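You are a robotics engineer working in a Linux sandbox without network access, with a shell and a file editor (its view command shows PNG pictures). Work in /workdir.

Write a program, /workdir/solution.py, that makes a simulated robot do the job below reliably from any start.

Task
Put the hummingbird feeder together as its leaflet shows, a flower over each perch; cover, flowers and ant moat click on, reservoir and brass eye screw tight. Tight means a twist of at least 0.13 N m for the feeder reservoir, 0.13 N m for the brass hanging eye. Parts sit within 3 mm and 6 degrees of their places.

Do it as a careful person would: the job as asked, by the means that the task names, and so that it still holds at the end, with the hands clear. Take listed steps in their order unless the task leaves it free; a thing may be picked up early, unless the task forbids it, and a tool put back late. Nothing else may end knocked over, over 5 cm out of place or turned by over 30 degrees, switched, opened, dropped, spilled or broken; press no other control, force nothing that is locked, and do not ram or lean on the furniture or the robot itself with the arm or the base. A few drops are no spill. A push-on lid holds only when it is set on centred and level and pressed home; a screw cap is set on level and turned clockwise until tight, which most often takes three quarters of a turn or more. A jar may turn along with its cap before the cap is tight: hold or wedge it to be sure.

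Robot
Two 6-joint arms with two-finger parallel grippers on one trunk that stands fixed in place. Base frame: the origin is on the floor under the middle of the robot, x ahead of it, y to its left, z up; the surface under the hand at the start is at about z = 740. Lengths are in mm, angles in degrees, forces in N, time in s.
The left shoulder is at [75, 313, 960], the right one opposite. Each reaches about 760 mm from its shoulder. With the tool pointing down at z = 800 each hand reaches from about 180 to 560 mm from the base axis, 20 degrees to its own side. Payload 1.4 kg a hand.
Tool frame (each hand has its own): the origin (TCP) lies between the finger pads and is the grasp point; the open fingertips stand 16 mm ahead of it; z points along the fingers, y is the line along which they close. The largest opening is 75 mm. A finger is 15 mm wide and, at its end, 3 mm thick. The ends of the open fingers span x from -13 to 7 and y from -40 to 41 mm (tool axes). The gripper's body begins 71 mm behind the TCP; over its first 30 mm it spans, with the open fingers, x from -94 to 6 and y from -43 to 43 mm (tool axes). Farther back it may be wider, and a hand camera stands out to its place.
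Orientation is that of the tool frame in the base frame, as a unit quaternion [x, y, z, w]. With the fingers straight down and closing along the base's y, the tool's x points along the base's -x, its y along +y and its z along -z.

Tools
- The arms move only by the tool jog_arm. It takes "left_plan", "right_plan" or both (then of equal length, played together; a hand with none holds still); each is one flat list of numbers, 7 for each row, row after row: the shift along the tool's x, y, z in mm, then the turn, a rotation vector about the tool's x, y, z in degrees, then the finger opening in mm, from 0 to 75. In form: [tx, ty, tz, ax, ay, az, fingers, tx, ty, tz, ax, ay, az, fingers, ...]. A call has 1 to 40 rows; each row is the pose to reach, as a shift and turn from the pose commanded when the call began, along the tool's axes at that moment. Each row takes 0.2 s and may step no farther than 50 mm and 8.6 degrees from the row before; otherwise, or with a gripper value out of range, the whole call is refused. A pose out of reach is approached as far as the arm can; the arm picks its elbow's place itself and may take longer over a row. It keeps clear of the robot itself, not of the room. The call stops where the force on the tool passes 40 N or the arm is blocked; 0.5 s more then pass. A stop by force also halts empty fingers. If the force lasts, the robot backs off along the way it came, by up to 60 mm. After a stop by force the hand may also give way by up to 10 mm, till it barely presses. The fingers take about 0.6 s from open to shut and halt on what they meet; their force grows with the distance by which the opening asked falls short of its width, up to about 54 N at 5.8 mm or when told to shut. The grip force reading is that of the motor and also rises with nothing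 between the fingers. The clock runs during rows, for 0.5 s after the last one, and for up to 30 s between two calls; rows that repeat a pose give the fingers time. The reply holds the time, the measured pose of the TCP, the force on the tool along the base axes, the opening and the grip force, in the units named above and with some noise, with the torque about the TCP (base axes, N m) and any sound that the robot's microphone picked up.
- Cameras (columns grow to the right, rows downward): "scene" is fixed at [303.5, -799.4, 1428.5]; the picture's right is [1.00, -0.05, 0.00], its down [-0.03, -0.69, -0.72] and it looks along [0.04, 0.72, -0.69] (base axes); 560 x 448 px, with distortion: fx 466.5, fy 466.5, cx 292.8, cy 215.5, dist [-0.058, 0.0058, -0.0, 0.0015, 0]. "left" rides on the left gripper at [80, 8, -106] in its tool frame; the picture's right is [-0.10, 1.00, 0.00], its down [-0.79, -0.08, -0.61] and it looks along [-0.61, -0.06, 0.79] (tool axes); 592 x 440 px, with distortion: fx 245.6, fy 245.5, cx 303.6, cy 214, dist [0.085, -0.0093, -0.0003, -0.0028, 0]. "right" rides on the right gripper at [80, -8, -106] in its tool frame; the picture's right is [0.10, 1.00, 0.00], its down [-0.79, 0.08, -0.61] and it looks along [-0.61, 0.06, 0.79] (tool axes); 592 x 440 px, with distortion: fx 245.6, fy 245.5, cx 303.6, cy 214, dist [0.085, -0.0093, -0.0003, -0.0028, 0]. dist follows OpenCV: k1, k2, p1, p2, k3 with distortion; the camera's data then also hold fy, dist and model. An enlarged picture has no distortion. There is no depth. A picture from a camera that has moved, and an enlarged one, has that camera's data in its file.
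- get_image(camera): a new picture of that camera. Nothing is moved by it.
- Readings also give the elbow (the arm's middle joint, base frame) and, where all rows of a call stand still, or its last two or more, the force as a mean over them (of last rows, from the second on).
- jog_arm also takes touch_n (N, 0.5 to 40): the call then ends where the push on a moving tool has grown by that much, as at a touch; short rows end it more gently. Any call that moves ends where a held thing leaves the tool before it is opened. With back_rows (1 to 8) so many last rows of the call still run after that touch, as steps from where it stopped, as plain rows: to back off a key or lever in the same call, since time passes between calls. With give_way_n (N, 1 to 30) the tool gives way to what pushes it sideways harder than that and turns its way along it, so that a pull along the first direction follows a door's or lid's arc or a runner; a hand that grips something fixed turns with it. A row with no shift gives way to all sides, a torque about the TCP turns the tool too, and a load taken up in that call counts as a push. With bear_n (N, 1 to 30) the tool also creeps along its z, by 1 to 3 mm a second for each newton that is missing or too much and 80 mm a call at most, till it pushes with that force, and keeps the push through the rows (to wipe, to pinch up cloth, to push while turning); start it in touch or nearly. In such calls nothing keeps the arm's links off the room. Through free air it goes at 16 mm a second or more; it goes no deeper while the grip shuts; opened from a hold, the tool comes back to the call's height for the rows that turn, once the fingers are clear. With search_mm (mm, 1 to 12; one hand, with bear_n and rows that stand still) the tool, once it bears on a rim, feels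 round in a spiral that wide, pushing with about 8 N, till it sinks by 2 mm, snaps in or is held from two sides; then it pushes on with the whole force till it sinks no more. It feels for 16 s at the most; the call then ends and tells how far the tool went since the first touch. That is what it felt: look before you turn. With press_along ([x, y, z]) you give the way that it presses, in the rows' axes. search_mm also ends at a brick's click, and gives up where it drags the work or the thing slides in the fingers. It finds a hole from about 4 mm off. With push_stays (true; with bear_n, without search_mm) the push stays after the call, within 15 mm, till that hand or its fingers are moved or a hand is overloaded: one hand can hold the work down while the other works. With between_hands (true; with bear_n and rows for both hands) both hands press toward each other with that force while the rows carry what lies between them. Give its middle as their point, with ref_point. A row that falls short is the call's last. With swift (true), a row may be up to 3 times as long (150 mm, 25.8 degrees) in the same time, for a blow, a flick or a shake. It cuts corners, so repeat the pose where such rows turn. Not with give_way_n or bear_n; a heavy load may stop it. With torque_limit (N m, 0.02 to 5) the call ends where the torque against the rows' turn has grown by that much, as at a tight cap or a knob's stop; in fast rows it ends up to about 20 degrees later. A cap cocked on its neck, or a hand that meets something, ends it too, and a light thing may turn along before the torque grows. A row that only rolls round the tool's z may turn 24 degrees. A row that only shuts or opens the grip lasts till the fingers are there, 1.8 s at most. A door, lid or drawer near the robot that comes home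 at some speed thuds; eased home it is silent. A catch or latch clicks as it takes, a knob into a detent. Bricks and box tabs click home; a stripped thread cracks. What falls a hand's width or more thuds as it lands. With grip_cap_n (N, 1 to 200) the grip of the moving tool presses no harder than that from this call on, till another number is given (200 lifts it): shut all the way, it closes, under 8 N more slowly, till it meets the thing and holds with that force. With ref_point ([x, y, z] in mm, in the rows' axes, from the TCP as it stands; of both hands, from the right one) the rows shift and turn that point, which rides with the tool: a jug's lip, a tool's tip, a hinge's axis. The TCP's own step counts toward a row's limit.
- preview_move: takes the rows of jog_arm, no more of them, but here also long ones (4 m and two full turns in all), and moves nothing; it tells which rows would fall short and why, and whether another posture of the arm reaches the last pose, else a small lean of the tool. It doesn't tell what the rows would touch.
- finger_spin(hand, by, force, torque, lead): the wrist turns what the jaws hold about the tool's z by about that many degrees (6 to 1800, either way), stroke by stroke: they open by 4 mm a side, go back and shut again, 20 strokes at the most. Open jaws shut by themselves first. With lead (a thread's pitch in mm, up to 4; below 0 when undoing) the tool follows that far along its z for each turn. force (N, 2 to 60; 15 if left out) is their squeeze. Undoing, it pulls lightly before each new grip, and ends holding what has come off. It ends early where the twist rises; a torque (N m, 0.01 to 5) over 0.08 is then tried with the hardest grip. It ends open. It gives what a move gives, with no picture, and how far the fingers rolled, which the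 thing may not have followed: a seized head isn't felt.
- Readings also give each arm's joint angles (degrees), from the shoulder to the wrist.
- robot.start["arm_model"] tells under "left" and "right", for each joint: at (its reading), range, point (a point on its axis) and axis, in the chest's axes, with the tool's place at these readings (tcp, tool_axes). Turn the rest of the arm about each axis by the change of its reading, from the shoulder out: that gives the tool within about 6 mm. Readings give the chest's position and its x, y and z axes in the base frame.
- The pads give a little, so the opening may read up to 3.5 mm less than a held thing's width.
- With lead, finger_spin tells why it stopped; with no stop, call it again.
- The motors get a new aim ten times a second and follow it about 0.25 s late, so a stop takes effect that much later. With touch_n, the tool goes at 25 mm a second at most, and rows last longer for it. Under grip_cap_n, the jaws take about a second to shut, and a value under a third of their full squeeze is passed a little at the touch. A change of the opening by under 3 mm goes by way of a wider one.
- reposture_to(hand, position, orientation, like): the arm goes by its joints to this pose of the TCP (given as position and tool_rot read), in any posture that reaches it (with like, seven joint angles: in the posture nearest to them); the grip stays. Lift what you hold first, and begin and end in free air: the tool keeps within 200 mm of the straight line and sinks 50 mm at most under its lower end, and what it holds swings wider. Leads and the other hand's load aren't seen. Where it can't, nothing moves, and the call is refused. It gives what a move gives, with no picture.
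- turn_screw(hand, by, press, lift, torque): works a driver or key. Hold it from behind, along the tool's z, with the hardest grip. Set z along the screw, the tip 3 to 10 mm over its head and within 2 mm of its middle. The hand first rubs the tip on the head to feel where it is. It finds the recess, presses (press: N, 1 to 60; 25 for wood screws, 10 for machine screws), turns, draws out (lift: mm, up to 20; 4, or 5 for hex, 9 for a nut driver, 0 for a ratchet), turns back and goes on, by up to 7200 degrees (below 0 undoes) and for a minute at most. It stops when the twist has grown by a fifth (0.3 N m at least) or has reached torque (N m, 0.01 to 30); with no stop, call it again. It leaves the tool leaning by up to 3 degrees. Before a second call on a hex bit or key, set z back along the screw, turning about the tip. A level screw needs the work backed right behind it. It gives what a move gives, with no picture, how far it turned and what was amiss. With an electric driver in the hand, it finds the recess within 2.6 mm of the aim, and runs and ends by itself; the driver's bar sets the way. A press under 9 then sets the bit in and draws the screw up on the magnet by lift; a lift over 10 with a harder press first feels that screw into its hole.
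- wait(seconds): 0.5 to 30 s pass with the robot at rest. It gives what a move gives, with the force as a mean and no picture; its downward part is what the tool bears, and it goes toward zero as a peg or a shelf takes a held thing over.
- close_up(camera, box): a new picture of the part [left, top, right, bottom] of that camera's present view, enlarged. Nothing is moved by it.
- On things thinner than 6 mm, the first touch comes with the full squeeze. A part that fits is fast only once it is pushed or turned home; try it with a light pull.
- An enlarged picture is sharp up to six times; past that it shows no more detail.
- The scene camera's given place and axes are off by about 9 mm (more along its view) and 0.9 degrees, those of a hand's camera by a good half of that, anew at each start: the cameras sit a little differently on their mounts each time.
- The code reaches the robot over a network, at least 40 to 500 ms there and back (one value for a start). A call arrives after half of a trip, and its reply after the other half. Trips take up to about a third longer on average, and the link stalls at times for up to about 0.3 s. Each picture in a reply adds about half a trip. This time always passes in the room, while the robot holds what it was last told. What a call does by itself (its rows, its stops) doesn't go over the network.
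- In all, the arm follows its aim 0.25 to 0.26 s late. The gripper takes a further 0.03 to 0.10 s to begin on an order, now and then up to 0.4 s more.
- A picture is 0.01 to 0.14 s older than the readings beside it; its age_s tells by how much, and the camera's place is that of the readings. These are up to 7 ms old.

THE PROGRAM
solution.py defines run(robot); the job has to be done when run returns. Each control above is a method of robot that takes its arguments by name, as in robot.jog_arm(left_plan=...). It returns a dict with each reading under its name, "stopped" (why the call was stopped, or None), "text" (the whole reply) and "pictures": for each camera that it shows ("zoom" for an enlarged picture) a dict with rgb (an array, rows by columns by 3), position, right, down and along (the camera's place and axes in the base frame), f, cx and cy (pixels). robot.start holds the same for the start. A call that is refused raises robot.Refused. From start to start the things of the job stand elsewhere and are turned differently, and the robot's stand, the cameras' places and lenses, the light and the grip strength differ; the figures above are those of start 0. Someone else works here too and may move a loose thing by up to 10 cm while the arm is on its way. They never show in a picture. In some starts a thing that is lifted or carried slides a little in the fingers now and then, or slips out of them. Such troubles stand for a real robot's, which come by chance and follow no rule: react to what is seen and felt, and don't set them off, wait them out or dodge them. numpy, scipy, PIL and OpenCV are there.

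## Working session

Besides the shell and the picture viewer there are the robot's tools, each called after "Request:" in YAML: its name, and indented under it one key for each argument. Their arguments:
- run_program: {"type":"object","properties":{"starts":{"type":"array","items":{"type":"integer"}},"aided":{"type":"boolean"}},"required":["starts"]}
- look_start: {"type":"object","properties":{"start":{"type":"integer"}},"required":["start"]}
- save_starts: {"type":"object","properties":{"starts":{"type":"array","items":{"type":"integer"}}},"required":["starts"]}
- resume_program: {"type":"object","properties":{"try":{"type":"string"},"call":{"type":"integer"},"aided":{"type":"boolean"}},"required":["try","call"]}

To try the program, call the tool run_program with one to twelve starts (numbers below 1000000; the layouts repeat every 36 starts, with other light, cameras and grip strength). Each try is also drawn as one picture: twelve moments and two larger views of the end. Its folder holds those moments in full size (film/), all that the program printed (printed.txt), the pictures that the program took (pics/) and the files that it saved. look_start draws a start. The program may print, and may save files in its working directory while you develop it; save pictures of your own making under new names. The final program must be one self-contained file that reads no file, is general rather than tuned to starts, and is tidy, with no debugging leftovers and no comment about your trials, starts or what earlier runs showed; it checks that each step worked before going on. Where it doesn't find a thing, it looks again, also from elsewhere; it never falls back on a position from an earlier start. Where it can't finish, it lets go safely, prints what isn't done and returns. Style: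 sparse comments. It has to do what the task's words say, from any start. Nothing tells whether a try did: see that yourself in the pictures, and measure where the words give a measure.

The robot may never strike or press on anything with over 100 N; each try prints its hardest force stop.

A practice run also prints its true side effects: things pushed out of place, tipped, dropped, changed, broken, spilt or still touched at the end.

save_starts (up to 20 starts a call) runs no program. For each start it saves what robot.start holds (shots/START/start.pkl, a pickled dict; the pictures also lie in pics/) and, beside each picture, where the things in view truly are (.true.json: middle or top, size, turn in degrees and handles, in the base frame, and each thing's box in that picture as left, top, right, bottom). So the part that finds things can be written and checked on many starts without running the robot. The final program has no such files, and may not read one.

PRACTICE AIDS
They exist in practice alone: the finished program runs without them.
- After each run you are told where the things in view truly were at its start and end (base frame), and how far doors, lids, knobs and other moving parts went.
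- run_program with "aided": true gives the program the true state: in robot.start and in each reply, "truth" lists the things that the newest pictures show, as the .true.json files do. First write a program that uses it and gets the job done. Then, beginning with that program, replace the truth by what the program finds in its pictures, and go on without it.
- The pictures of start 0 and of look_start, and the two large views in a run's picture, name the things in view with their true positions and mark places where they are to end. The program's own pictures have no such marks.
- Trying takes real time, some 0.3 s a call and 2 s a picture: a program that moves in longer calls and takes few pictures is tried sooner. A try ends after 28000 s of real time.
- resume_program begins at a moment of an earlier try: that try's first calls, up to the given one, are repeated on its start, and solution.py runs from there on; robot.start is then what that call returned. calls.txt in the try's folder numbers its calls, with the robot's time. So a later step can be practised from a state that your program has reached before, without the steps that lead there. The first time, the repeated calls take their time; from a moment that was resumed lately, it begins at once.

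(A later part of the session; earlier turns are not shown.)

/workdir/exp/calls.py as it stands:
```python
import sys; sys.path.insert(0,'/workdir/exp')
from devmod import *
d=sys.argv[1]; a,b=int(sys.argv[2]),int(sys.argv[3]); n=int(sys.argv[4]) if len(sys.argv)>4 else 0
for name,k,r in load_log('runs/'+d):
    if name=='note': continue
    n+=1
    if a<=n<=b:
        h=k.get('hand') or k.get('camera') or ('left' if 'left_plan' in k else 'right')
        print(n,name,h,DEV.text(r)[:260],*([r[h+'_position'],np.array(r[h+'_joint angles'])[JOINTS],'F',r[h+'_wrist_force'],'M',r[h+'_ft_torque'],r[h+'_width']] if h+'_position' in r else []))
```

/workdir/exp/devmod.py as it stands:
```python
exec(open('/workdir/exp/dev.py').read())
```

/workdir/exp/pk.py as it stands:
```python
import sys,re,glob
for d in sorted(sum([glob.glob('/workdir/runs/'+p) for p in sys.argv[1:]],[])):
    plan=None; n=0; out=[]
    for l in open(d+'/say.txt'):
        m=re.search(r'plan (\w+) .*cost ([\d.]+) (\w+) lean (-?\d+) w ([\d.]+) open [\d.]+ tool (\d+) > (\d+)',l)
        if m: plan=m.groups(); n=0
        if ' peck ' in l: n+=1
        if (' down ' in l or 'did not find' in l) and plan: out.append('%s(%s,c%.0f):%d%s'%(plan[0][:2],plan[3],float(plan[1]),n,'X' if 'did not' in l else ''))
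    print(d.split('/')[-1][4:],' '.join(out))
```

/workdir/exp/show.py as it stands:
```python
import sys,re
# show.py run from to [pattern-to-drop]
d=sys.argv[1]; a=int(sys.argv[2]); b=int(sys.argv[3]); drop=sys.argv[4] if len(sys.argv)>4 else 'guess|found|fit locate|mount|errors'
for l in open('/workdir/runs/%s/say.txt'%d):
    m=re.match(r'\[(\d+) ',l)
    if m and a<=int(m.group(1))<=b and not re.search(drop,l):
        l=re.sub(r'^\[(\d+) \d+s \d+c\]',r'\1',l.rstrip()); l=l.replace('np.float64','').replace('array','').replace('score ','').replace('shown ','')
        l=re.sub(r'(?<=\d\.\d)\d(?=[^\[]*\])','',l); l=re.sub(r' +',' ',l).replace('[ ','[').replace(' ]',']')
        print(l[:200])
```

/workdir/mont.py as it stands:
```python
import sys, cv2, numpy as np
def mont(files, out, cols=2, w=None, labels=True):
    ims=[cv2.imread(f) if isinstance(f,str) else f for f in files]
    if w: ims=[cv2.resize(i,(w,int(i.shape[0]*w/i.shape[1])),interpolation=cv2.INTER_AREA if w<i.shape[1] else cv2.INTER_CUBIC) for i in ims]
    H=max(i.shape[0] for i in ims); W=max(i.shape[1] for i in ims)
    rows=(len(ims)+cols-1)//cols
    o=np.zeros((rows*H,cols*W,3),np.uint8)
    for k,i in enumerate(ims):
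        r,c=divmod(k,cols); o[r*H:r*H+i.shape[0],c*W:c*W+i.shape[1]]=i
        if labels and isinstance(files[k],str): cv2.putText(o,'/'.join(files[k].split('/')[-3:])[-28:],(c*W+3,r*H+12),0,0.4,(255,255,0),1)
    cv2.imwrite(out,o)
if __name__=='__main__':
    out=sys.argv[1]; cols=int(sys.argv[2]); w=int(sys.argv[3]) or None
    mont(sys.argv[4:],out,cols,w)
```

```bash
cd /workdir && python3 exp/show.py 046_start36 330 430 'track|guess' | cut -c1-170
```

```text
336 peck perch [0.7 -0.5] rise -0.6 [1.2 0.5 1.7] [0.7 -0.4 -0.5] [0.5 -0.5 -0.8] F [0.6 0.7 7.2]
346 peck perch [-0.5 -0.2] rise -0.2 [0.1 0.3 1.5] [0.0 0.1 1.3] F [0.6 0.4 0.5]
350 fit held perch 0.91 0.59 [-0.0 0.0 0.1 -0.4 -0.0 0.1]
351 fit base 0.97 0.51 [-0.1 -0.0 0.0 0.0 0.1 0.0]
358 peck perch [0. 0.] rise -0.0 [0.6 1.4 3.4] [0.4 1.1 2.4] [-0.0 -0.0 -0.4] [-0.4 0.0 -0.7] F [0.2 -0.1 5.8]
369 peck perch [-0.5 0.2] rise 0.4 [-0.2 0.7 1.1] [-0.1 1.0 0.8] F [-0.7 -0.1 0.4]
381 peck perch [0.7 -0.5] rise -0.1 [0.9 0.1 1.5] [0.6 -0.1 0.7] [0.0 -0.3 -0.4] [0.0 -0.4 -0.7] F [-0.4 -0.2 6.5]
385 fit held perch 0.89 0.59 [-0.0 -0.0 0.0 0.0 0.0 -0.0]
386 fit base 0.97 0.51 [-0.5 0.4 0.0 0.0 0.1 0.0]
394 peck perch [0. 0.] rise -0.0 [-0.0 0.2 2.0] [-0.4 -0.6 -0.3] [-0.5 -0.6 -0.6] F [1.2 0.4 6.4]
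406 peck perch [0. 0.2] rise 0.3 [-0.0 -0.0 1.2] [-0.5 -0.3 0.0] [-0.5 -0.4 -0.0] F [-0.1 -1.1 3.6]
415 peck perch [0.2 0.2] rise 0.2 [0.2 0.6 0.7] [0.0 0.2 -0.1] [-0.1 0.1 -0.4] F [0.4 0.9 6.2]
419 fit held perch 0.95 0.55 [-0.0 -0.0 0. 0.3 0.0 -0.0]
420 fit base 0.98 0.50 [-0.0 -0.0 0.0 0.0 0.1 -0.0]
424 peck perch [0. 0.] rise -0.0 [-0.1 0.2 0.6] [-0.2 0.0 0.3] F [0. -0.8 0.6]
427 TROUBLE the perch did not find its hole enter:123 < fit_part:163 < step:364 < assemble:403
```

```bash
cd /workdir && grep -n "TROUBLE" runs/046_start38/say.txt runs/046_start43/say.txt | cut -c1-220; python3 exp/show.py 046_start36 1215 1237 | cut -c1-170; python3 exp/pk.py '046_*' | tail -30
```

```text
runs/046_start38/say.txt:489:[986 1087s 123c] TROUBLE no hand can turn the eye here regrip:245 < tighten:338 < fit_part:172 < step:364 < assemble:403
runs/046_start43/say.txt:260:[512 618s 82c] TROUBLE the flower is not where it was locate:158 < examine:189 < fetch:128 < fit_part:159 < step:364 < assemble:403
1223 peck flower [0. 0.] rise -0.0 [1.4 1.7 5.0] [0.3 0.1 -0.0] [0.1 -0.2 -1.6] [0.2 -0.2 -2.0] [-0.2 -1.4 -6.2] F [0.5 0.3 8.1]
1224 down [0.4 -0.5 2.9 -0.5 -0.5 0.0] [1.4 0.4 6.2]
1225 push 12 [-0.3 -1.7 -0.0 -0.6 -0.5 0.0] [0.1 1.1 11.9] 0
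1226 push 18 [-0.3 -2.4 -1.3 -0.8 -0.5 0.0] [-0.4 0. 18.9] 0
1227 push 25 [-2.1 -6.1 -6.9 -1.6 -0.2 0.1] [-1.7 0.1 26.7] 0
1228 hold 0.00, other 0.98 [-3.3 0.3 0.6 -0.8 -11.6 1.0]
1228 fit held flower 0.98 0.14 [-3.3 0.3 0.6 -0.8 -11.6 1.0]
1229 fit base 0.36 0.58 [-2.0 -3.7 -1.8 0.4 -0.0 -2.1]
1230 home? True [4.9 -2.2 -3.3 -6.8 -10.6 -0.9]
1231 HEARD snap
1235 hold 0.59, other 0.87 [4.6 -0.1 -1.7 0.3 13.4 -0.8]
1235 fit held flower 0.87 0.66 [4.6 -0.1 -1.7 0.3 13.4 -0.8]
1236 fit base 0.39 0.48 [-1.6 1.1 -0.1 -0.4 -0.0 0.5]
1237 TROUBLE the base is not where it was locate:158 < sight:92 < enter:102 < fit_part:163 < step:364 < assemble:403
start36 fl(0,c0):0 ba(0,c0):0 co(0,c0):1 pe(-10,c3):1 pe(-10,c5):18X pe(-10,c5):18 pe(-20,c10):18X pe(-20,c10):18 pe(-110,c38):0 pe(60,c22):0 pe(-10,c3):2 pe(0,c6):5 pe(-40,c14):0 pe(0,c2):2 fl(-80,c21):0 fl(30,c7):1 fl(0,c1):1 fl(20,c9):2 fl(0,c2):1 fl(0,c2):1 ba(-10,c8):0 re(-30,c9):1 mo(-10,c1):1
start38 ba(0,c0):0 co(0,c1):1 pe(-20,c9):6 ba(0,c0):0 pe(-40,c13):0 pe(0,c2):4 pe(0,c4):1 pe(-20,c12):3 pe(-20,c12):6 pe(-20,c12):7 fl(10,c2):1 fl(10,c2):1 fl(-10,c2):1 fl(0,c1):1 ga(0,c2):0 re(-10,c1):1 mo(-20,c3):2 ey(-20,c3):2
start43 co(-10,c3):1 pe(0,c4):1 pe(0,c4):4 pe(0,c5):1 pe(20,c17):0 pe(-20,c8):9 fl(0,c1):1 fl(0,c1):1 fl(-80,c19):0 fl(30,c8):1 fl(-10,c5):1 ba(-20,c3):0 re(0,c0):1 mo(0,c1):1 ey(-10,c1):1
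start46 co(0,c1):1 ba(0,c0):0 pe(0,c4):1 pe(40,c12):0 pe(0,c2):1 pe(0,c3):6 pe(100,c39):0 pe(60,c22):0 pe(-10,c2):3 fl(-20,c4):1 fl(10,c2):3 fl(10,c2):1 fl(-10,c2):11 re(0,c0):1 mo(-20,c4):1 ey(-20,c3):1
```

```bash
cd /workdir && cat src/c_parts.py; python3 exp/show.py 046_start36 205 336 'track|guess' | cut -c1-150; ls runs/046_start36/dbg | sort -n | awk -F_ '$1>225 && $1<430' | tr '\n' ' '
```

```text
# ---------------------------------------------------------------- the parts

QUARTERS = [pose(rot_z(a)) for a in (0, 90, 180, 270)]


def square(x, half, z):
    return [(x - half, -half, z), (x + half, -half, z), (x + half, half, z), (x - half, half, z)]


SHAPES = {
    "base": Shape("red", [lathe([(0, 0), (59, 0), (59, 28), (55.8, 28)] + arc(53.8, 5, 2, 0, -90) + [(0, 3)], 72)]
                  + [placed(box((57.5, 79.5), (-10.5, 10.5), (0, 16.5)), T) for T in QUARTERS],
                  [apply(T, square(69, 4.5, 16.5)) for T in QUARTERS]),
    "cover": Shape("red", [lathe([(7.9, 0), (55, 0), (55, 7.2), (59.5, 7.2), (59.5, 10.3), (57, 12.5), (21, 12.5),
                                  (21, 33), (15.4, 33), (15.4, 14.9), (7.9, 14.9), (7.9, 0)], 72)],
                   [apply(T, circle(5, 12.5, 41, 20)) for T in QUARTERS]),
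    "perch": Shape("green", [box((-6.9, 6.9), (-6.9, 6.9), (0, 13.8), 1.4), box((-4.05, 4.05), (-4.05, 4.05), (-11.5, 2), 0.8),
                             box((0, 35), (-2.85, 2.85), (3, 8.7), 1.2),
                             placed(lathe(arc(0, -12, 3, -90, 0) + arc(0, 12, 3, 0, 90), 12), pose(rot_x(90), (35, 0, 5.8)))],
                   creases=False),
    "flower": Shape("yellow", [lathe([(0, 0), (3.5, 0), (4.5, 1), (4.5, 9), (9, 9), (10.5, 12.5, 0.4), (11.3, 15.3, 2),
                                      (13, 20.9, 1.6), (12.9, 21, 1.6), (2, 16.9), (0, 16.9)], 48, 6)],
                    [circle(2, 17.2, n=12)]),
    "gasket": Shape("black", [lathe([(8, 0), (14.5, 0), (14.5, 5.6), (8, 5.6), (8, 0)])]),
    "reservoir": Shape("clear", [lathe([(0, 0), (14.2, 0), (14.2, 19.3), (27.7, 39.2)] + arc(22.1, 109.1, 5.6, 0, 90)
                                       + [(8, 114.7), (8, 124), (0, 124)])],
                       [circle(28, z, n=48) for z in (53.8, 73.5, 93.3)]),
    "moat": Shape("red", [lathe([(0, 0), (16, 0), (16, 12), (23.1, 12), (26.5, 34), (23.4, 34), (20.5, 14), (7, 14),
                                 (7, 34), (3, 34), (3, 41), (2, 42), (0, 42)])]),
    "eye": Shape("brass", [lathe([(0, 0), (8.85, 0), (8.85, 10), (4, 13), (0, 13)], 32),
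                           placed(lathe(arc(11.8, 0, 2.35, -180, 180, 11), 32), pose(rot_x(90), (0, 0, 26)))]),
}


def fingers(width, length=5):
    """The two fingers in the tool's frame."""
    levels = ((16, 3.9, -6.4, 0, 0, 1.5, 1.7), (12.9, 7, -9.8, 0, 0, 1.8, 2), (-14.1, 7.3, -32, 0.2, 0.6, 6.4, 6.5),
              (-37.7, 7.4, -57.9, 2.5, 3.5, 16, 18), (-62, 7.4, -100, 3, 3.5, 27, 27))
    V = np.array([(x, width / 2 + y, z) for z, front, back, a, b, c, d in levels[:length]
                  for x, y in ((front, a), (front, c), (back, d), (back, b))])
    F = [(0, 1, 2), (0, 2, 3)]
    for k, i in itertools.product(range(0, len(V) - 4, 4), range(4)):
        j = (i + 1) % 4
        F += [(k + i, k + 4 + j, k + j), (k + i, k + 4 + i, k + 4 + j)]
    F = np.array(F)
    return Shape("dark", [(V, F), (V * (1, -1, 1), F[:, ::-1])], creases=False)


PALM = Shape("dark", [box((-100, 9), (-62, 62), (-100, -60))])


class Tube:
    def __init__(self, outer, low, high, inner=None):
        self.radii = (-outer if inner is None else inner, outer)
        self.span = np.array([self.radii, (low, high)], float)

    def distance(self, p):
        return distance_to_span(np.stack([np.hypot(p[..., 0], p[..., 1]), p[..., 2]], -1), self.span)


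class Block:
    def __init__(self, xs, ys, zs, R=np.eye(3)):
        self.span, self.R = np.array([xs, ys, zs], float), R

    def distance(self, p):
        return distance_to_span(p @ self.R, self.span)


def distance_to_span(p, span):
    d = np.maximum(span[:, 0] - p, p - span[:, 1])
    return norm(np.maximum(d, 0), axis=-1) + np.minimum(d.max(-1), 0)


SOLIDS = {
    "base": [Tube(59, 0, 28, 55.8), Tube(59, 0, 3)]
            + [Block((57, 79.5), (-10.5, 10.5), (0, 16.5), T[:3, :3]) for T in QUARTERS],
    "cover": [Tube(59.5, 0, 12.5), Tube(21, 0, 33, 15.4)],
    "perch": [Block((-7, 7), (-7, 7), (0, 14)), Block((-4, 4), (-4, 4), (-12, 0)),
              Block((0, 35), (-3, 3), (3, 9)), Block((32, 38), (-15, 15), (3, 9))],
    "flower": [Tube(4.5, 0, 9), Tube(11, 9, 15), Tube(14, 15, 21)],
    "gasket": [Tube(14.5, 0, 5.6)],
    "reservoir": [Tube(14.2, 0, 20), Tube(21, 20, 30), Tube(28, 30, 115), Tube(8, 115, 124)],
    "moat": [Tube(16, 0, 12), Tube(26.5, 12, 34), Tube(3, 34, 42)],
    "eye": [Tube(9, 0, 12), Block((-14.2, 14.2), (-2.4, 2.4), (12, 40.2))],
    "board": [Block((-125, 125), (-75, 75), (0, 14)), Block((-123, 123), (-61, 61), (0, 19))],
    "stand": [Tube(36, 0, 17)],
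    "robot": [Block((-300, 156), (-432, 432), (76, 138))]
             + [Block((-20, 150), (y - 80, y + 80), (100, 300)) for y in (-300, 300)],
    "leaflet": [Block((-4, 200), (-212, 212), (0, 330), rot_y(36))],
}
EXTENTS = {kind: max(norm(np.abs(solid.span).max(1)) for solid in solids) for kind, solids in SOLIDS.items()}
COUNTS = {"base": 1, "cover": 1, "perch": 4, "flower": 4, "gasket": 1, "reservoir": 1, "moat": 1, "eye": 1}
# The turn about its own axis after which a part looks the same; 0 for any turn.
SYMMETRY = {"base": 90, "cover": 90, "perch": 360, "flower": 60, "gasket": 0, "reservoir": 0, "moat": 0, "eye": 180}
ORDER = ("cover", "perch", "flower", "gasket", "reservoir", "moat", "eye")
# The steps in which a part may be turned on its seat.
TURN_STEPS = {"cover": 90, "perch": 360, "flower": 20, "gasket": 15, "reservoir": 15, "moat": 15, "eye": 10}
# Screwing tends to drag the cover clockwise, so it goes on turned this far the other way.
COVER_LEAD = 1.5
# What each part goes on, and where.
SEATS = {
    "cover": ("base", [pose(rot_z(COVER_LEAD), (0, 0, 21.2))]),
    "perch": ("base", [T @ pose(p=(69, 0, 16.5)) for T in QUARTERS]),
    "flower": ("cover", [T @ pose(p=(41, 0, 3.3)) for T in QUARTERS]),
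    "gasket": ("cover", [pose(p=(0, 0, 14))]),
    "reservoir": ("cover", [pose(p=(0, 0, 20))]),
    "moat": ("reservoir", [pose(p=(0, 0, 115))]),
    "eye": ("moat", [pose(p=(0, 0, 34))]),
}
# How far above its seat a part meets the rim of its hole.
ENTRY = {"cover": 6.8, "perch": 11.5, "flower": 9, "gasket": 19, "reservoir": 13, "moat": 9, "eye": 8}


def nearest_turn(kind, T, like):
    """Of the poses in which a part looks as it does at T, the one nearest to another."""
    R = T[:3, :3].T @ like[:3, :3]
    turn = np.degrees(np.arctan2(R[1, 0] - R[0, 1], R[0, 0] + R[1, 1]))
    return T @ pose(rot_z(turn - (wrap(turn, SYMMETRY[kind]) if SYMMETRY[kind] else 0)))


205 fit base 0.95 0.51 [-0.7 -0.4 -0.0 0.1 0.0 -0.4]
205 home? True [-0.0 -0.0 0.8 -1.1 0.0 -0.3]
210 fit base 0.97 0.58 [0.4 0.5 1.4 0.0 -0.1 0.0]
211 fit seated perch 0.95 0.80 [0.4 -0.6 0.9 1.7 3.5 -0.0]
211 shows perch 0.40 0.83
211 ===== perch
214 fit locate perch 0.82 1.00 [3.5 0.6 -0.3 -0.6 -0.8 -0.3]
215 fit locate flower 0.90 1.00 [4.0 0.2 1.4 -1.6 -0.9 14.0]
215 plan perch [308. -257. 747.] tilt 22 cost 4.8 right lean -10 w 14 open 36 tool 12 > 10
219 fit perch 1.00 1.00 [-1.2 -1.2 -0.2 -0.3 0.7 0.2]
222 fit perch 0.99 1.00 [0.9 0.0 -0.7 -0.2 -0.1 0.2]
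224 at grasp [-0.8 0.3 -0.1 -0.1 0.7 0.0]
226 gripped 12.8 of 14.0
228 fit held perch 0.98 0.67 [-0.3 0.5 -0.1 -0.9 -0.0 -0.7]
232 fit held perch 0.99 0.67 [0.3 0.0 -0.2 -0.1 -0.6 0.3]
233 fit base 0.98 0.50 [-2.3 -0.5 -1.0 0.2 0.3 -0.0]
236 fit base 0.95 0.52 [-1.4 0.8 0.5 0.1 0.1 0.1]
244 peck perch [0. 0.] rise -0.0 [0.0 1.1 2.6] [-0.2 0.3 0.7] [-0.3 0.2 0.6] F [-1.1 -2.5 3.2]
254 peck perch [0.7 -0.5] rise -0.7 [1.1 0.6 2.4] [0.8 -0.1 0.4] [0.7 -0.3 -0.0] F [-1.5 -2.5 3.]
258 fit held perch 0.96 0.57 [0.1 0.0 -0.0 0.0 -0.1 0.5]
259 fit base 0.96 0.51 [0.2 -0.2 0.7 0.2 0.2 -0.]
265 peck perch [0. 0.] rise -0.0 [0.0 0.8 1.6] [-0.2 0.1 -0.0] [-0.2 0.0 -0.5] F [-0.3 -0.3 7.]
275 peck perch [0.5 -0.2] rise 0.2 [0.9 0.6 1.9] [0.7 0.1 0.2] [0.7 0.1 0.2] F [-1.1 -0.9 1.9]
286 peck perch [0. -0.5] rise 0.2 [0.4 0.8 2.4] [0.1 -0.0 0.2] [0.0 -0.1 0.2] F [0.1 0.8 3.4]
290 fit held perch 0.94 0.58 [0.1 -0.0 -0.1 -0.0 -0.0 0.1]
291 fit base 0.96 0.50 [-0.0 -0.0 0.1 0.1 0.2 -0.0]
295 peck perch [0. 0.] rise -0.0 [0.6 0.8 2.4] [0.5 1.1 2.3] F [0. 0.1 1.1]
308 peck perch [0.7 -0.5] rise -1.2 [1.3 0.2 2.3] [1.1 -0.2 1.0] [0.7 -1.2 -1.2] [0.6 -1.2 -1.3] F [-0.9 -0.9 5.4]
318 peck perch [0. 0.] rise -0.4 [0.2 0.3 0.7] [0.1 0.0 -0.3] [0.4 0.6 -0.6] F [0.2 -0.2 6.2]
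322 fit held perch 0.96 0.55 [-0.0 -0.0 0.1 0.2 -0. 0.0]
323 fit base 0.97 0.50 [0.0 -0.2 0.1 0.1 0.1 -0.0]
327 peck perch [0. 0.] rise -0.0 [0.3 0.4 0.9] [0.3 0.3 0.8] F [-0.4 -0.8 0.4]
336 peck perch [0.7 -0.5] rise -0.6 [1.2 0.5 1.7] [0.7 -0.4 -0.5] [0.5 -0.5 -0.8] F [0.6 0.7 7.2]
228_held_perch.jpg 232_held_perch.jpg 233_base.jpg 236_base.jpg 248_track.jpg 258_held_perch.jpg 259_base.jpg 269_track.jpg 279_track.jpg 290_held_perch.jpg 291_base.jpg 299_track.jpg 312_track.jpg 322_held_perch.jpg 323_base.jpg 331_track.jpg 340_track.jpg 350_held_perch.jpg 351_base.jpg 362_track.jpg 373_track.jpg 385_held_perch.jpg 386_base.jpg 398_track.jpg 410_track.jpg 419_held_perch.jpg 420_base.jpg 
```

```bash
cd /workdir && cat src/f_arm.py src/g_world.py
```

```text
# ---------------------------------------------------------------- the arms

# Per joint, in degrees: how far it trails its command, its least step, its play and its sag per N m.
FRICTION = np.array([0.35, 1.35, 0.95, 1.1, 1.0, 0.8])
LEAST_STEP = np.array([0.1, 0.2, 0.2, 0.06, 0.06, 0.15])
PLAY = np.array([0.16, 0.065, 0.01, 0.03, 0.13, 0.08])
SAG = np.array([0, 0.025, 0, 0.55, 0.5, 0])
STIFFNESS = np.radians([80, 80, 80, 10, 10, 10])
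# Spread of what differs from start to start: joint offsets, camera mount, shoulder mount.
ERROR_SPREAD = np.array([0.5, 0.6, 0.6, 2.4, 1.0, 2.4, 0.5, 0.5, 0.7, 0.2, 0.2, 0.2, 10, 6, 3, 0.45, 0.4, 0.1])


class Trouble(Exception):
    """A step did not work out."""


class Refusal(Trouble):
    """The robot did not accept a call."""


class Blocked(Trouble):
    """An arm could not go where it was sent."""


class Stuck(Trouble):
    """There is no plan for a step."""


def read_pose(reply, hand):
    return pose(Rotation.from_quat(reply[hand + "_tool_rot"]).as_matrix(), reply[hand + "_position"])


def between(A, B, share):
    return nudged(A, gap(A, B) * share)


class Arm:
    """One arm. q is what its motors read, aim what they were told, T where its tool truly is.

    Its failures are the poses at which something went wrong; plans avoid them.
    """

    def __init__(self, call, hand, start):
        self.call, self.hand = call, hand
        self.side = MIRROR[hand][1]
        self.shoulder = SHOULDER * MIRROR[hand][:3]
        self.errors, self.play = np.zeros(18), np.zeros(6)
        self.q = self.aim = np.array(start[hand + "_joint angles"])[JOINTS]
        self.lens = View(start["pictures"][hand])
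        self.given_mount = self.mount = inv(read_pose(start, hand)) @ self.lens.T
        self.balance = np.ones(3)
        self.opening, self.load, self.held_width, self.lost = 75.0, None, 0.0, True
        self.failures = []
        self.read(start)

    def read(self, reply):
        q = np.array(reply[self.hand + "_joint angles"])[JOINTS]
        T, axes, places = forward(self.hand, q)
        weight = 1 / np.array([0.12, 0.12, 0.12, 0.05, 0.05, 0.05])
        slope = leverage(axes, places, T[:3, 3]) * weight[:, None]
        miss = gap(T, read_pose(reply, self.hand)) * weight
        self.moved_to(q + np.linalg.solve(slope.T @ slope + np.eye(6) / 0.04 ** 2, slope.T @ miss))
        self.width = reply[self.hand + "_width"]
        self.force = np.array(reply[self.hand + "_wrist_force"])
        self.torque = np.array(reply[self.hand + "_ft_torque"])

    def moved_to(self, q):
        self.play = np.clip(self.play + q - self.q, -PLAY, PLAY)
        self.q = q

    @property
    def stand(self):
        return nudged(pose(p=self.shoulder), self.errors[12:]) @ pose(p=-self.shoulder)

    @property
    def bent(self):
        return self.q + SAG * gravity(self.hand, self.q) - self.play

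    @property
    def T(self):
        return self.tool(self.bent)

    @property
    def eye(self):
        return nudged(self.mount, self.errors[6:12])

    def tool(self, bent):
        return self.stand @ forward(self.hand, bent + self.errors[:6])[0]

    def camera(self, bent):
        return self.tool(bent) @ self.eye

    def angles(self, T):
        """Motor angles for true poses, and their distance from the limits."""
        q, spare = inverse(self.hand, inv(self.stand) @ T)
        q = q - self.errors[:6] - SAG * gravity(self.hand, q)
        return q, np.minimum(spare + 2, np.minimum(q - LIMITS[:, 0], LIMITS[:, 1] - q).min(-1))

    def jump(self, q):
        """Goes by the joints through free air; this also makes the aim known again."""
        aim = q + FRICTION * np.clip((q - self.q) / 2, -1, 1)
        T = forward(self.hand, aim)[0]
        try:
            reply = self.call("reposture_to", hand=self.hand, position=T[:3, 3].tolist(), like=np.insert(aim, 2, 0).tolist(),
                              orientation=Rotation.from_matrix(T[:3, :3]).as_quat().tolist())
            self.aim, self.lost = aim, bool(reply["stopped"])
        except Refusal:
            DEV.say("refused", self.q, q)  # dev
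            self.lost = False
            self.steer([aim, aim])
        if np.abs(self.q - q).max() > 12:
            self.failures.append(self.tool(q))
            raise Blocked("the %s arm did not get there" % self.hand)

    def steer(self, aims, opening=None, **options):
        """Sends the motors through these aims, one row each or more."""
        self.opening = self.opening if opening is None else float(np.clip(opening, 0, 75))
        if self.lost:
            self.jump(self.q)
        rows = [self.aim]
        for aim in aims:
            way = forward(self.hand, np.linspace(rows[-1], aim, 7))[0]
            steps = norm(np.reshape([gap(a, b) for a, b in zip(way, way[1:])], (-1, 2, 3)), axis=2)
            rows += list(np.linspace(rows[-1], aim, int(6 * (steps / (44, 8.2)).max()) + 2)[1:])
        rows = rows[1:]
        while rows:
            batch, rows = rows[:20], rows[20:]
            steps = inv(forward(self.hand, self.aim)[0]) @ forward(self.hand, np.array(batch))[0]
            plan = [float(x) for D in steps for x in (*D[:3, 3], *rotvec(D[:3, :3]), self.opening)]
            reply = self.call("jog_arm", **{self.hand + "_plan": plan}, **options)
            self.aim = batch[-1]
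            DEV.note("steer", hand=self.hand, n=DEV.n, aim=self.aim, q=self.q, rows=len(batch))  # dev
            if "torque grew" in (reply["stopped"] or ""):
                self.aim = self.q
                break
            if reply["stopped"] or "out of reach" in reply["text"]:
                wanted, self.aim, self.lost = self.aim, self.q, True
                if reply["stopped"] or rows or np.abs(wanted - self.q).max() > 6:
                    self.failures.append(self.tool(wanted))
                    raise Trouble(reply["stopped"]) if reply["stopped"] else Blocked("the %s arm fell short" % self.hand)
        return reply

    def follow(self, poses, opening=None, rest=0, force=0.0, tip=(0, 0, 0), **options):
        """Follows true poses, leading each joint by its friction, and by what it takes to bear down with a force."""
        path, spare = self.angles(np.array(poses))
        if spare.min() < min(1.5, self.angles(self.T)[1] - 1):
            self.failures.append(self.T)
            raise Blocked("out of the %s arm's reach" % self.hand)
        lead, aims = self.aim - self.q - self.bearing(self.q, force, tip), []
        for step, q in zip(np.diff(np.vstack([self.q - self.play, path]), axis=0), path):
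            lead = np.clip(lead + 12 * step, -FRICTION - PLAY, FRICTION + PLAY)
            aims.append(q + lead + self.bearing(q, force, tip))
        return self.steer(aims + aims[-1:] * rest, opening, **options)

    def bearing(self, q, force, tip):
        """How far the joints must be led for a point of the tool to bear down with a force."""
        T, axes, places = forward(self.hand, q + self.errors[:6])
        return -force * np.cross(axes, apply(T, tip) - places)[:, 2] / 1000 / STIFFNESS

    def glide(self, T, pace=25.0, **options):
        """Goes straight to a true pose, pace mm a row."""
        now = self.T
        way = gap(now, T)
        n = int(max(norm(way[:3]) / pace, norm(way[3:]) / min(pace, 7.0))) + 1
        return self.follow([between(now, T, (k + 1) / n) for k in range(n)], **options)

    def slopes(self, point):
        _, axes, places = forward(self.hand, self.bent + self.errors[:6])
        return leverage(axes, places, apply(inv(self.stand), point))

    def settle(self, T, near=1.0, tip=(0, 0, 0), tries=5, rise=0.5):
        """Works a point of the tool to within near of its goal; small errors are left to the wrist.

        With no weight on rise, it is only put on the arc along which the shoulder alone takes it there.
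        """
        weight, before = np.array([1, 1, rise, 0.6, 0.6, 0.6]), self.q + 1
        for attempt in range(tries + 1):
            now = self.T @ pose(p=tip)
            miss, slope = gap(now, T @ pose(p=tip)), self.slopes(now[:3, 3])
            if not rise:
                arc = slope[:, 1] / slope[2, 1]
                miss, slope = miss - arc * miss[2], slope - np.outer(arc, slope[2])
            DEV.settle(self, attempt, miss)  # dev
            miss, slope = miss * weight, slope * weight[:, None]
            if (norm(miss[:3]) < near and norm(miss[3:]) < near + 0.7) or attempt == tries:
                return norm(miss[:3])
            choices = []
            for free in itertools.product((0, 1), *[(0, 1)[:1 + (rise > 0)]] * 2, (0, 1), (0, 1), (0, 1)):
                step = np.linalg.solve((slope * free).T @ (slope * free) + 0.02 * np.eye(6), (slope * free).T @ miss)
                doubt = norm(slope * LEAST_STEP * free) ** 2
                choices.append((norm(miss - slope @ step) ** 2 + doubt, np.round(step, 6)))
            step = min(choices, key=lambda choice: choice[0])[1]
            sense, lag = np.sign(step), self.aim - self.q
            step = step + sense * PLAY - self.play * np.abs(sense)
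            stuck = np.abs(self.q - before) < 0.3
            lead = sense * np.clip(lag * sense, FRICTION + 0.7 * LEAST_STEP, np.where(stuck, 2.5, 1.25) * FRICTION)
            before = self.q
            aim = self.q + np.where(sense == 0, 0.5 * lag, lead + step)
            self.steer([aim, aim])

    def dip(self, by, point):
        """Lowers a point of the tool, or lifts it, by the shoulder alone."""
        step, lag = -by / self.slopes(point)[2, 1], self.aim - self.q
        aim = self.q + 0.4 * np.clip(lag, -FRICTION, FRICTION)
        aim[1] = self.q[1] + np.sign(step) * np.clip(np.sign(step) * lag[1], FRICTION[1] + 0.2, 2.4)
        return self.steer([aim + np.eye(6)[1] * step * share for share in (0, 0.33, 0.67, 1)])

    def push(self, force, tip, rows=4):
        """Bears straight down on what a point of the tool touches."""
        lead = self.bearing(self.q, force, tip)
        lead[:3] += np.clip(self.bearing(self.q, 4, tip), -FRICTION, FRICTION)[:3] * (force > 0)
        return self.steer(list(np.linspace(self.aim, self.q + lead, rows + 1)[1:]) + [self.q + lead])

    def grip(self, opening):
        self.rest(1, opening)

    def rest(self, rows, opening=None):
        self.steer([self.q if self.lost else self.aim] * rows, opening)

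    def picture(self, box=None):
        """A picture of the hand's camera, or of a box in it, with the hand noted as hiding things."""
        if box is None:
            view = View(self.call("get_image", camera=self.hand)["pictures"][self.hand], self.balance)
        else:
            view = View(self.call("close_up", camera=self.hand, box=box)["pictures"]["zoom"], self.balance)
        self.moved_to(inverse(self.hand, view.T @ inv(self.given_mount))[0])
        view.T = self.T @ self.eye
        view.hand = [(fingers(max(self.width, 0)), inv(self.eye)), (PALM, inv(self.eye))]
        view.unhide()
        view.arm, view.bent = self, self.bent
        DEV.view(view)  # dev
        return view

    def close_up(self, points, spare=6.0):
        """An enlarged picture that takes in these points and spare mm around them."""
        self.lens.T = self.T @ self.eye
        pixels = self.lens.project(points)
        spare = spare * self.lens.f / norm(np.mean(points, 0) - self.lens.T[:3, 3])
        low = np.clip(pixels.min(0) - spare, 0, self.lens.size)
        high = np.clip(pixels.max(0) + spare, 0, self.lens.size)
        size = np.minimum(max((high - low).max(), 130), self.lens.size)
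        low = np.clip((low + high - size) / 2, 0, self.lens.size - size)
        return self.picture([int(x) for x in (*low, *(low + size))])


# ---------------------------------------------------------------- what is where

class Thing:
    """A part or an obstacle. Once fitted, it has a parent and a place on it."""

    def __init__(self, kind, T):
        self.kind, self.pose, self.shape = kind, T, SHAPES.get(kind)
        self.parent = self.hand = self.stay = None
        self.examined = self.firm = self.pressed = False
        self.source, self.bias = T, np.eye(4)
        self.looks = self.misses = self.turned = 0

    @property
    def T(self):
        carrier = self.hand or self.parent
        return self.pose if carrier is None else carrier.T @ self.pose

    @property
    def root(self):
        return self.parent.root if self.parent else self

    @property
    def middle(self):
        return apply(self.T, self.shape.middle)

    @property
    def foot(self):
        return apply(self.T, (0, 0, self.shape.shell[:, 2].min()))

    def put(self, T, parent=None, hand=None):
        carrier = hand or parent
        self.parent, self.hand = parent, hand
        self.pose = T if carrier is None else inv(carrier.T) @ T

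    def distance(self, points):
        local = apply(inv(self.T), points)
        return np.min([solid.distance(local) for solid in SOLIDS[self.kind]], 0)


class Stay:
    """A part standing level at one place, with the sightings of it there. Only the base shows its turn well."""

    def __init__(self, kind, T):
        self.kind, self.T, self.sightings = kind, T, []

    def add(self, view, found):
        turn = heading(self.T[:, 0]) - heading(found.T[:, 0])
        T = found.T @ pose(rot_z(turn - wrap(turn, 90) * (self.kind == "base")))
        floor = np.diag([0.4, 0.4, 0.4, 0.2, 0.2, 0.2 if self.kind == "base" else 99]) ** 2
        info = np.linalg.inv(np.linalg.inv(found.info + 1e-6 * np.eye(6)) + floor)
        self.sightings.append((view.arm, view.bent, inv(view.T) @ T, info))


def calibrate(arms, stays, rounds=3):
    """Finds the arms' errors that make all sightings agree with each other and with the table."""
    size = 18 * len(arms)
    for _ in range(rounds):
        H = np.diag(np.tile(ERROR_SPREAD, len(arms)) ** -2.0)
        g = -H @ np.concatenate([arm.errors for arm in arms])
        eliminated = []
        for stay in stays:
            own = np.diag([1e-6, 1e-6, 6, 100, 100, 1e-4])
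            pull = own @ np.r_[0, 0, TABLE - stay.T[2, 3], gap(stay.T, levelled(stay.T))[3:]]
            cross = np.zeros((6, size))
            for arm, bent, seen, info in stay.sightings:
                tool, axes, places = forward(arm.hand, bent + arm.errors[:6])
                stand = arm.stand
                camera = stand @ tool @ arm.eye
                miss, at, R = gap(stay.T, camera @ seen), stay.T[:3, 3], tool[:3, :3]
                slope, k = np.zeros((6, size)), 18 * arms.index(arm)
                slope[:, k:k + 18] = np.hstack([leverage(axes, apply(stand, places), at), np.vstack([R, 0 * R]),
                                                leverage(R.T, camera[:3, 3], at), np.eye(6)[:, :3],
                                                leverage(np.eye(3), arm.shoulder, at)])
                W = info / np.sqrt(1 + miss @ info @ miss / 12)
                H += slope.T @ W @ slope
                g -= slope.T @ W @ miss
                own, pull, cross = own + W, pull + W @ miss, cross + W @ slope
            free, tied = np.linalg.solve(own, pull), np.linalg.solve(own, cross)
            H -= cross.T @ tied
            g += cross.T @ free
            eliminated.append((free, tied))
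        step = np.linalg.solve(H, g)
        for k, arm in enumerate(arms):
            arm.errors = arm.errors + step[18 * k:18 * k + 18]
        for stay, (free, tied) in zip(stays, eliminated):
            stay.T = nudged(stay.T, free + tied @ step)


def colour_balance(view):
    """Gains that give the table its usual colour."""
    grid = np.array(list(itertools.product(range(330, 620, 10), range(-450, 450, 10), [TABLE])), float)
    pixels = view.project(grid[apply(inv(view.T), grid)[:, 2] > 20])
    rgb = view.sample(pixels[view.inside(pixels)][None])[0]
    rgb = rgb[rgb[:, 1] >= np.percentile(rgb[:, 1], 60)]
    return TABLE_COLOUR / np.median(rgb / rgb[:, 1:2], 0)


def find_mount(arm):
    """Finds where the camera sits by the outline of the fingers at three openings."""
    views, shapes = [], []
    for opening in (40, 0, 75):
        arm.grip(opening)
        view = arm.picture([150, 130, 450, 355])
        view.T, view.screens = arm.given_mount, []
        views.append(view)
        shapes.append(fingers(max(arm.width, 0), 4))
    best = max((fit(views, shapes, pose(p=(x, y, 0)), 8, (8, 8, 8, 0.3, 0.3, 0.3), 9)
                for x in (-5, 5) for y in (-5, 5)), key=lambda found: found.score)
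    DEV.say("mount", arm.hand, gap(np.eye(4), best.T), round(best.score, 2))  # dev
    arm.mount = inv(best.T) @ arm.given_mount
    return best.score
```

```bash
cd /workdir && ls runs/046_start36/dbg | sort -n | awk -F_ '$1>1200 && $1<1245' | tr '\n' ' '; python3 exp/calls.py 046_start36 1224 1233 | cut -c1-200; python3 mont.py tmp/m.png 3 520 runs/046_start36/dbg/{1228_held_flower,1229_base,1235_held_flower,1236_base,1237_locate_base}.jpg; sed -n 586,618p runs/046_start36/say.txt | cut -c1-150 | grep -v "guess\|found\|seated"
```

```text
1203_at.jpg 1206_held_flower.jpg 1210_held_flower.jpg 1211_base.jpg 1214_base.jpg 1228_held_flower.jpg 1229_base.jpg 1230_locate_base.jpg 1235_held_flower.jpg 1236_base.jpg 1237_locate_base.jpg 1243_held_flower.jpg 1224 jog_arm right  [292.0, 98.4, 799.2] [54.4 50.7 73.3 55.7 90.3 86.2] F [1.4, 0.4, 6.2] M [-0.06, 0.02, -0.01] 23.9
1225 jog_arm right  [291.3, 96.9, 795.6] [54.5 50.9 73.9 55.3 90.5 86.1] F [0.1, 1.1, 11.9] M [0.0, -0.1, 0.0] 23.9
1226 jog_arm right  [291.7, 96.0, 794.4] [54.4 51.  74.  55.2 90.6 86.1] F [-0.4, 0.0, 18.9] M [-0.07, -0.32, 0.03] 23.9
1227 jog_arm right  [289.6, 92.9, 788.9] [54.4 51.5 74.4 55.1 90.8 86.1] F [-1.7, 0.1, 26.7] M [-0.03, -0.43, 0.05] 23.9
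1228 close_up right 3.44 times; it has an f, cx and cy of its own
1229 close_up right 1.63 times; it has an f, cx and cy of its own
1230 close_up right 1.21 times; it has an f, cx and cy of its own
1231 jog_arm right heard: snap [291.5, 98.4, 796.9] [54.6 50.8 73.7 55.1 90.6 86.2] F [-0.5, 0.0, 5.2] M [-0.05, -0.32, 0.03] 23.9
1232 jog_arm right  [291.4, 93.0, 805.7] [54.2 50.7 71.8 58.9 90.6 86. ] F [0.1, 1.4, -3.5] M [0.08, 0.01, 0.01] 23.9
1233 reposture_to right  [297.4, 86.8, 823.6] [49.6 50.9 69.5 62.5 80.7 81.3] F [-1.6, -2.6, -1.6] M [0.0, -0.04, 0.02] 23.9
[1237 1799s 188c] TROUBLE the base is not where it was locate:158 < sight:92 < enter:102 < fit_part:163 < step:364 < assemble:403
[1243 1813s 189c] fit held flower score 0.87 shown 0.67 [ 0.27 -0.02 -0.53  0.03 -0.1  -0.08]
[1247 1823s 189c] set down flower [ 305. -125.] [-1.33  4.15 30.51  0.43  0.98  0.98] [-3.5 -3.  28.6]
[1286 1878s 197c] fit locate base score 0.00 shown 0.54 [-62.5   62.5    0.    -0.13   0.29  47.75]
[1290 1885s 198c] fit locate base score 0.82 shown 0.81 [ 2.88 -9.16  9.98  0.11 -8.11 -1.64]
[1291 1885s 198c] fit base score 0.58 shown 0.76 [-0.95 -0.82  2.58  0.11 -0.62 -0.37]
[1292 1885s 199c] fit locate base score 0.92 shown 0.75 [ 1.52 -1.12  4.61 -0.27 -6.37 -1.17]
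[1293 1885s 200c]   shows perch 0.38 0.85
[1293 1885s 200c]   shows perch 0.41 0.87
[1293 1885s 200c]   shows perch 0.37 0.86
[1293 1885s 200c]   shows perch 0.35 0.84
[1293 1885s 200c]   shows flower 0.75 0.96
[1293 1885s 200c]   shows flower 0.75 0.73
[1293 1885s 200c]   shows flower 0.75 0.92
[1293 1885s 200c]   shows flower 0.75 0.94
[1293 1885s 200c]   shows gasket 0.44 0.07
[1293 1885s 200c]   shows reservoir 0.49 0.15
[1293 1885s 209c] survey errors bas 9 boa 4 sta 9 lea 14 gas 10 res 17 moa 8 eye 181
[1293 1885s 211c] move base [365. 125.] 10.4 for 13.1 []
```

View /workdir/tmp/m.png

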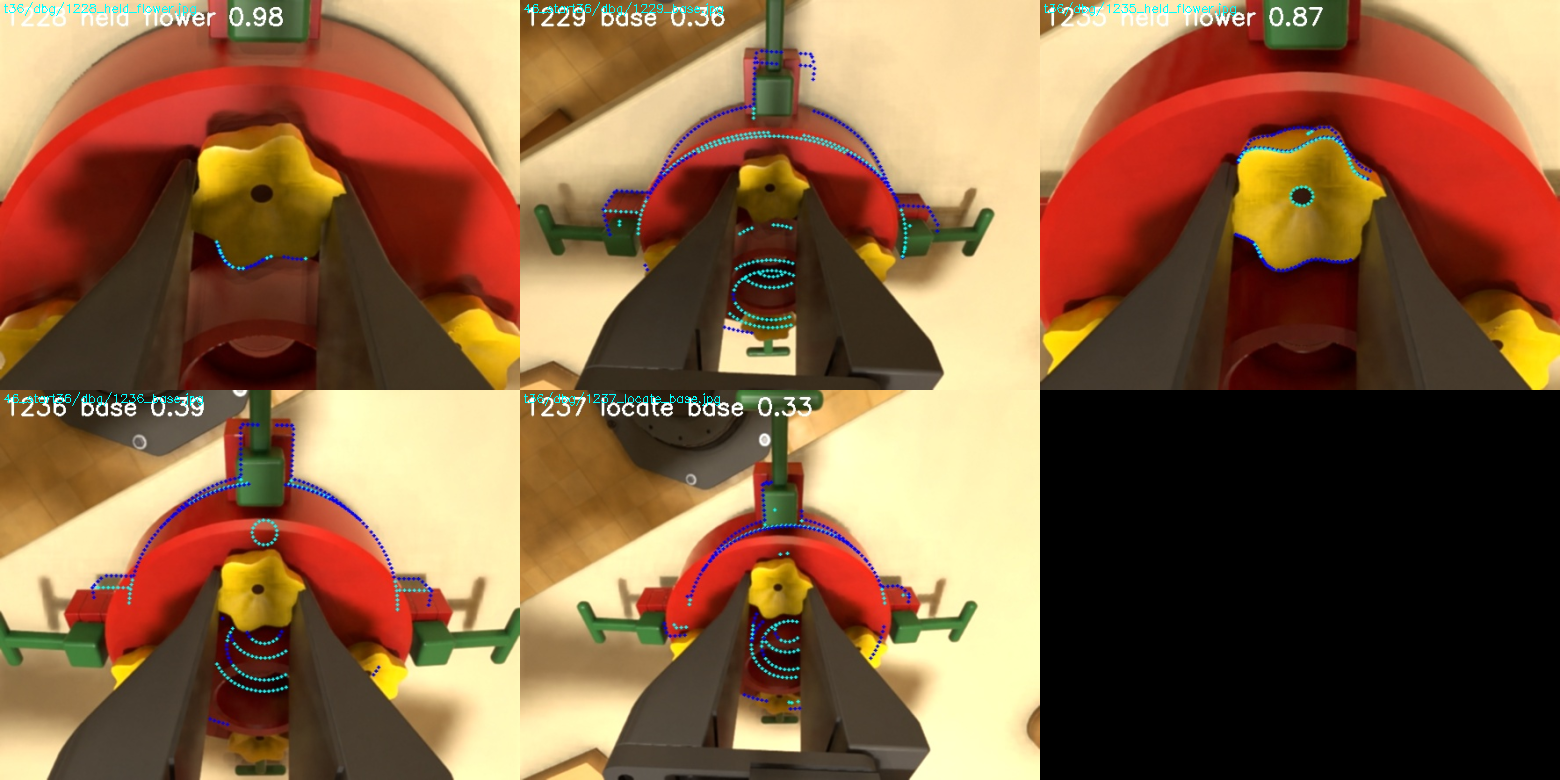

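```bash
cd /workdir && python3 exp/show.py 046_start38 955 1100 'guess|seated|shows|found' | cut -c1-150; echo; python3 exp/show.py 046_start43 495 512 | cut -c1-150; python3 exp/show.py 046_start43 548 560 'seated|shows' | cut -c1-150
```

```text
955 peck eye [0. 0.] rise -0.0 [0.2 0.1 2.8] [0.3 0.1 1.0] [0.2 0.2 0.5] F [-3.2 2.6 3.]
959 fit track 0.98 0.13 [-0.7 -0.0 -0. 0. 0. -0.0]
965 peck eye [-0.7 0.7] rise -0.6 [-0.2 0.4 4.1] [-0.2 0.7 -2.3] F [-0.6 0.1 0.7]
966 down [-0.0 0.2 5.3 0.9 0.2 0.0] [1. 0. 6.7]
967 HEARD pop
968 HEARD snap
968 stroke eye 69 of [70] False [-1.7 0.1 2.3] [0.0 0.1 0.0]
970 fit base 0.55 0.13 [4.0 -5.7 0.4 -0.1 -0.4 4.1]
971 fit locate base 0.61 0.13 [4.4 -4.1 2.7 -1.8 2.9 -5.7]
972 turned 69 False
974 fit base 0.22 0.28 [1.0 -1.9 0.2 -0.0 -0.0 -0.2]
975 fit locate base 0.84 0.33 [6.1 -3.7 0.1 -0.6 -1.1 -4.4]
976 fit top 0.95 0.75 [0.2 -0.2 0.2 -0.1 0.1 -0.0]
980 regrip eye span 100 width 4.1 of 4.7 True
983 stroke eye 76 of [77] False [-2.8 3.8 -0.8] [-0.0 -0.0 0.0]
985 fit base 0.88 0.24 [-0.9 -0.6 0.1 -0.5 0.2 -3.1]
986 turned 145 False
986 TROUBLE no hand can turn the eye here regrip:245 < tighten:338 < fit_part:172 < step:364 < assemble:403
1022 fit locate base 0.79 0.52 [2.1 0.8 -1.6 -0.2 0.7 -0.1]
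1023 fit base 0.75 0.56 [-0.1 -0.0 -0.4 -0.2 0.5 0.1]
1024 survey errors bas 17 boa 9 sta 8 lea 12
1029 fit base 0.91 0.41 [-0.4 2.5 0.1 0.6 -0.3 0.0]
1031 fit base 0.96 0.25 [-0.8 0.5 0.9 0.0 0.0 0.0]
1032 fit top 0.98 0.75 [-1.5 0.2 0.2 0.1 -0.0 -0.0]
1035 regrip eye span 130 width 3.8 of 4.7 False
1038 stroke eye 125 of [126] False [-2.2 -1.5 -0.5] [0.0 -0.0 0.0]
1040 fit base 0.96 0.25 [-0.1 1.4 0.2 -0.2 -0.4 -0.9]
1041 turned 270 False
1044 fit base 0.97 0.21 [-1.6 -1.1 -1.0 0.2 0.6 -0.0]
1045 fit top 0.97 0.73 [0.0 0.3 -0.3 -0.0 0.1 -0.0]
1048 regrip eye span 190 width 4.3 of 4.7 True
1052 stroke eye 188 of [189] False [2.5 1.9 0.3] [0.0 -0.0 0.0]
1054 fit base 0.97 0.23 [-1.5 0.2 0.7 -0.0 -0.4 -1.3]
1055 turned 459 False
1058 fit base 1.00 0.19 [0.4 -1.1 0.0 0.3 0.4 -0.1]
1059 fit top 0.97 0.74 [-0.1 -0.2 0.1 0.0 0.0 -0.0]
1063 regrip eye span 180 width 4.0 of 4.7 True
1067 stroke eye 174 of [175] False [2.1 2.8 1.8] [0.0 0. 0.0]
1069 fit base 0.81 0.24 [-2.4 -1.0 0.3 0.0 -0.3 -5.0]
1070 turned 633 False
1073 fit base 0.94 0.22 [-1.2 -0.5 0.5 0.3 0.3 -0.0]
1074 fit top 0.98 0.75 [0.1 -0.1 0.3 0.0 0.1 -0.0]
1077 regrip eye span 190 width 4.0 of 4.7 True
1081 stroke eye 188 of [189] False [2.2 2.2 1.4] [0.0 -0.0 0.0]
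1083 fit base 0.82 0.24 [-2.2 0.6 -0.0 -0.1 -0.3 -0.9]
1084 turned 821 False
1087 fit base 0.95 0.20 [0.9 -1.2 1.2 0.4 0.1 -2.6]
1088 fit top 0.99 0.75 [0.5 0.3 0.7 0.0 -0. -0.0]
1091 regrip eye span 180 width 3.8 of 4.7 True
1095 stroke eye 174 of [175] False [-2.4 -2.9 -2.3] [0.0 -0.0 0.0]
1097 fit base 0.96 0.21 [0.0 -0.2 -0.2 -0.1 -0.2 -2.0]
1098 turned 995 False

500 peck flower [0. 0.] rise -0.0 [2.4 1.2 6.8] [-0.1 0.1 0.2] [-0.1 0.1 0.0] [-0.6 0.0 -4.8] F [0.2 -0.2 6.9]
501 down [-0.1 0.2 4.2 -0.2 0. 0.1] [-0.3 -0.4 7.1]
502 HEARD snap
502 push 12 [-0.6 -0.2 -1.8 -0.3 0.1 0.1] [0.9 0.3 12.2] 1
507 fit base 0.99 0.75 [-1.0 0.3 2.5 -0.1 -0.1 0.2]
508 shows flower 0.75 0.88
508 ===== flower
512 TROUBLE the flower is not where it was locate:158 < examine:189 < fetch:128 < fit_part:159 < step:364 < assemble:403
548 guess base [-0.5 1. 0. 0. 0. -0.] [(0.9), (0.9)]
548 fit locate base 0.91 0.80 [-0.0 0.7 0.0 -0.0 -0.0 -0.0]
549 fit base 0.89 0.81 [-0.2 -0.3 0.8 -0.1 -0. -0.0]
550 found flower [((0.37), ([569., -393., 749.])), ((0.07), ([214., -56., 750.]))]
550 found gasket [((1.0), ([277., -8., 743.])), ((0.25), ([484., 153., 743.]))]
550 found reservoir [((0.64), ([291., 336., 802.])), ((0.01), ([309., 452., 768.]))]
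550 found moat [((1.55), ([398., 386., 761.])), ((0.0), ([516., -267., 765.]))]
550 found eye [((0.11), ([408., 298., 760.])), ((0.03), ([423., -417., 747.]))]
550 survey errors bas 19 boa 16 sta 13 lea 13 flo 14 flo 18 gas 14 res 13 moa 14 eye 15
550 base stays 13.1
550 ===== flower
553 guess z 3.9 -> 0.71 overlap 0.88 low 1.9
553 guess z 3.4 -> 0.82 overlap 0.88 low 1.8
553 guess z 21.0 -> 0.15 overlap 0.63 low -1.5
553 guess z 0.0 -> 0.22 overlap 0.59 low -1.5
553 guess z 6.5 -> 0.22 overlap 0.55 low 6.7
553 guess z 3.9 -> 0.82 overlap 0.88 low 2.3
553 fit locate flower 0.82 1.00 [-2.8 5.0 1.2 18.7 -3.5 -0.1]
553 plan flower [566. -391. 749.] tilt 58 cost 19.3 right lean -80 w 27 open 49 tool 23 > 23 VIA [321. 76.]
557 fit flower 0.74 1.00 [2.5 -1.4 0.4 -0.7 -0.1 1.2]
560 fit flower 0.64 1.00 [-2.1 1.9 -0.7 -0.5 0.0 -1.5]
```

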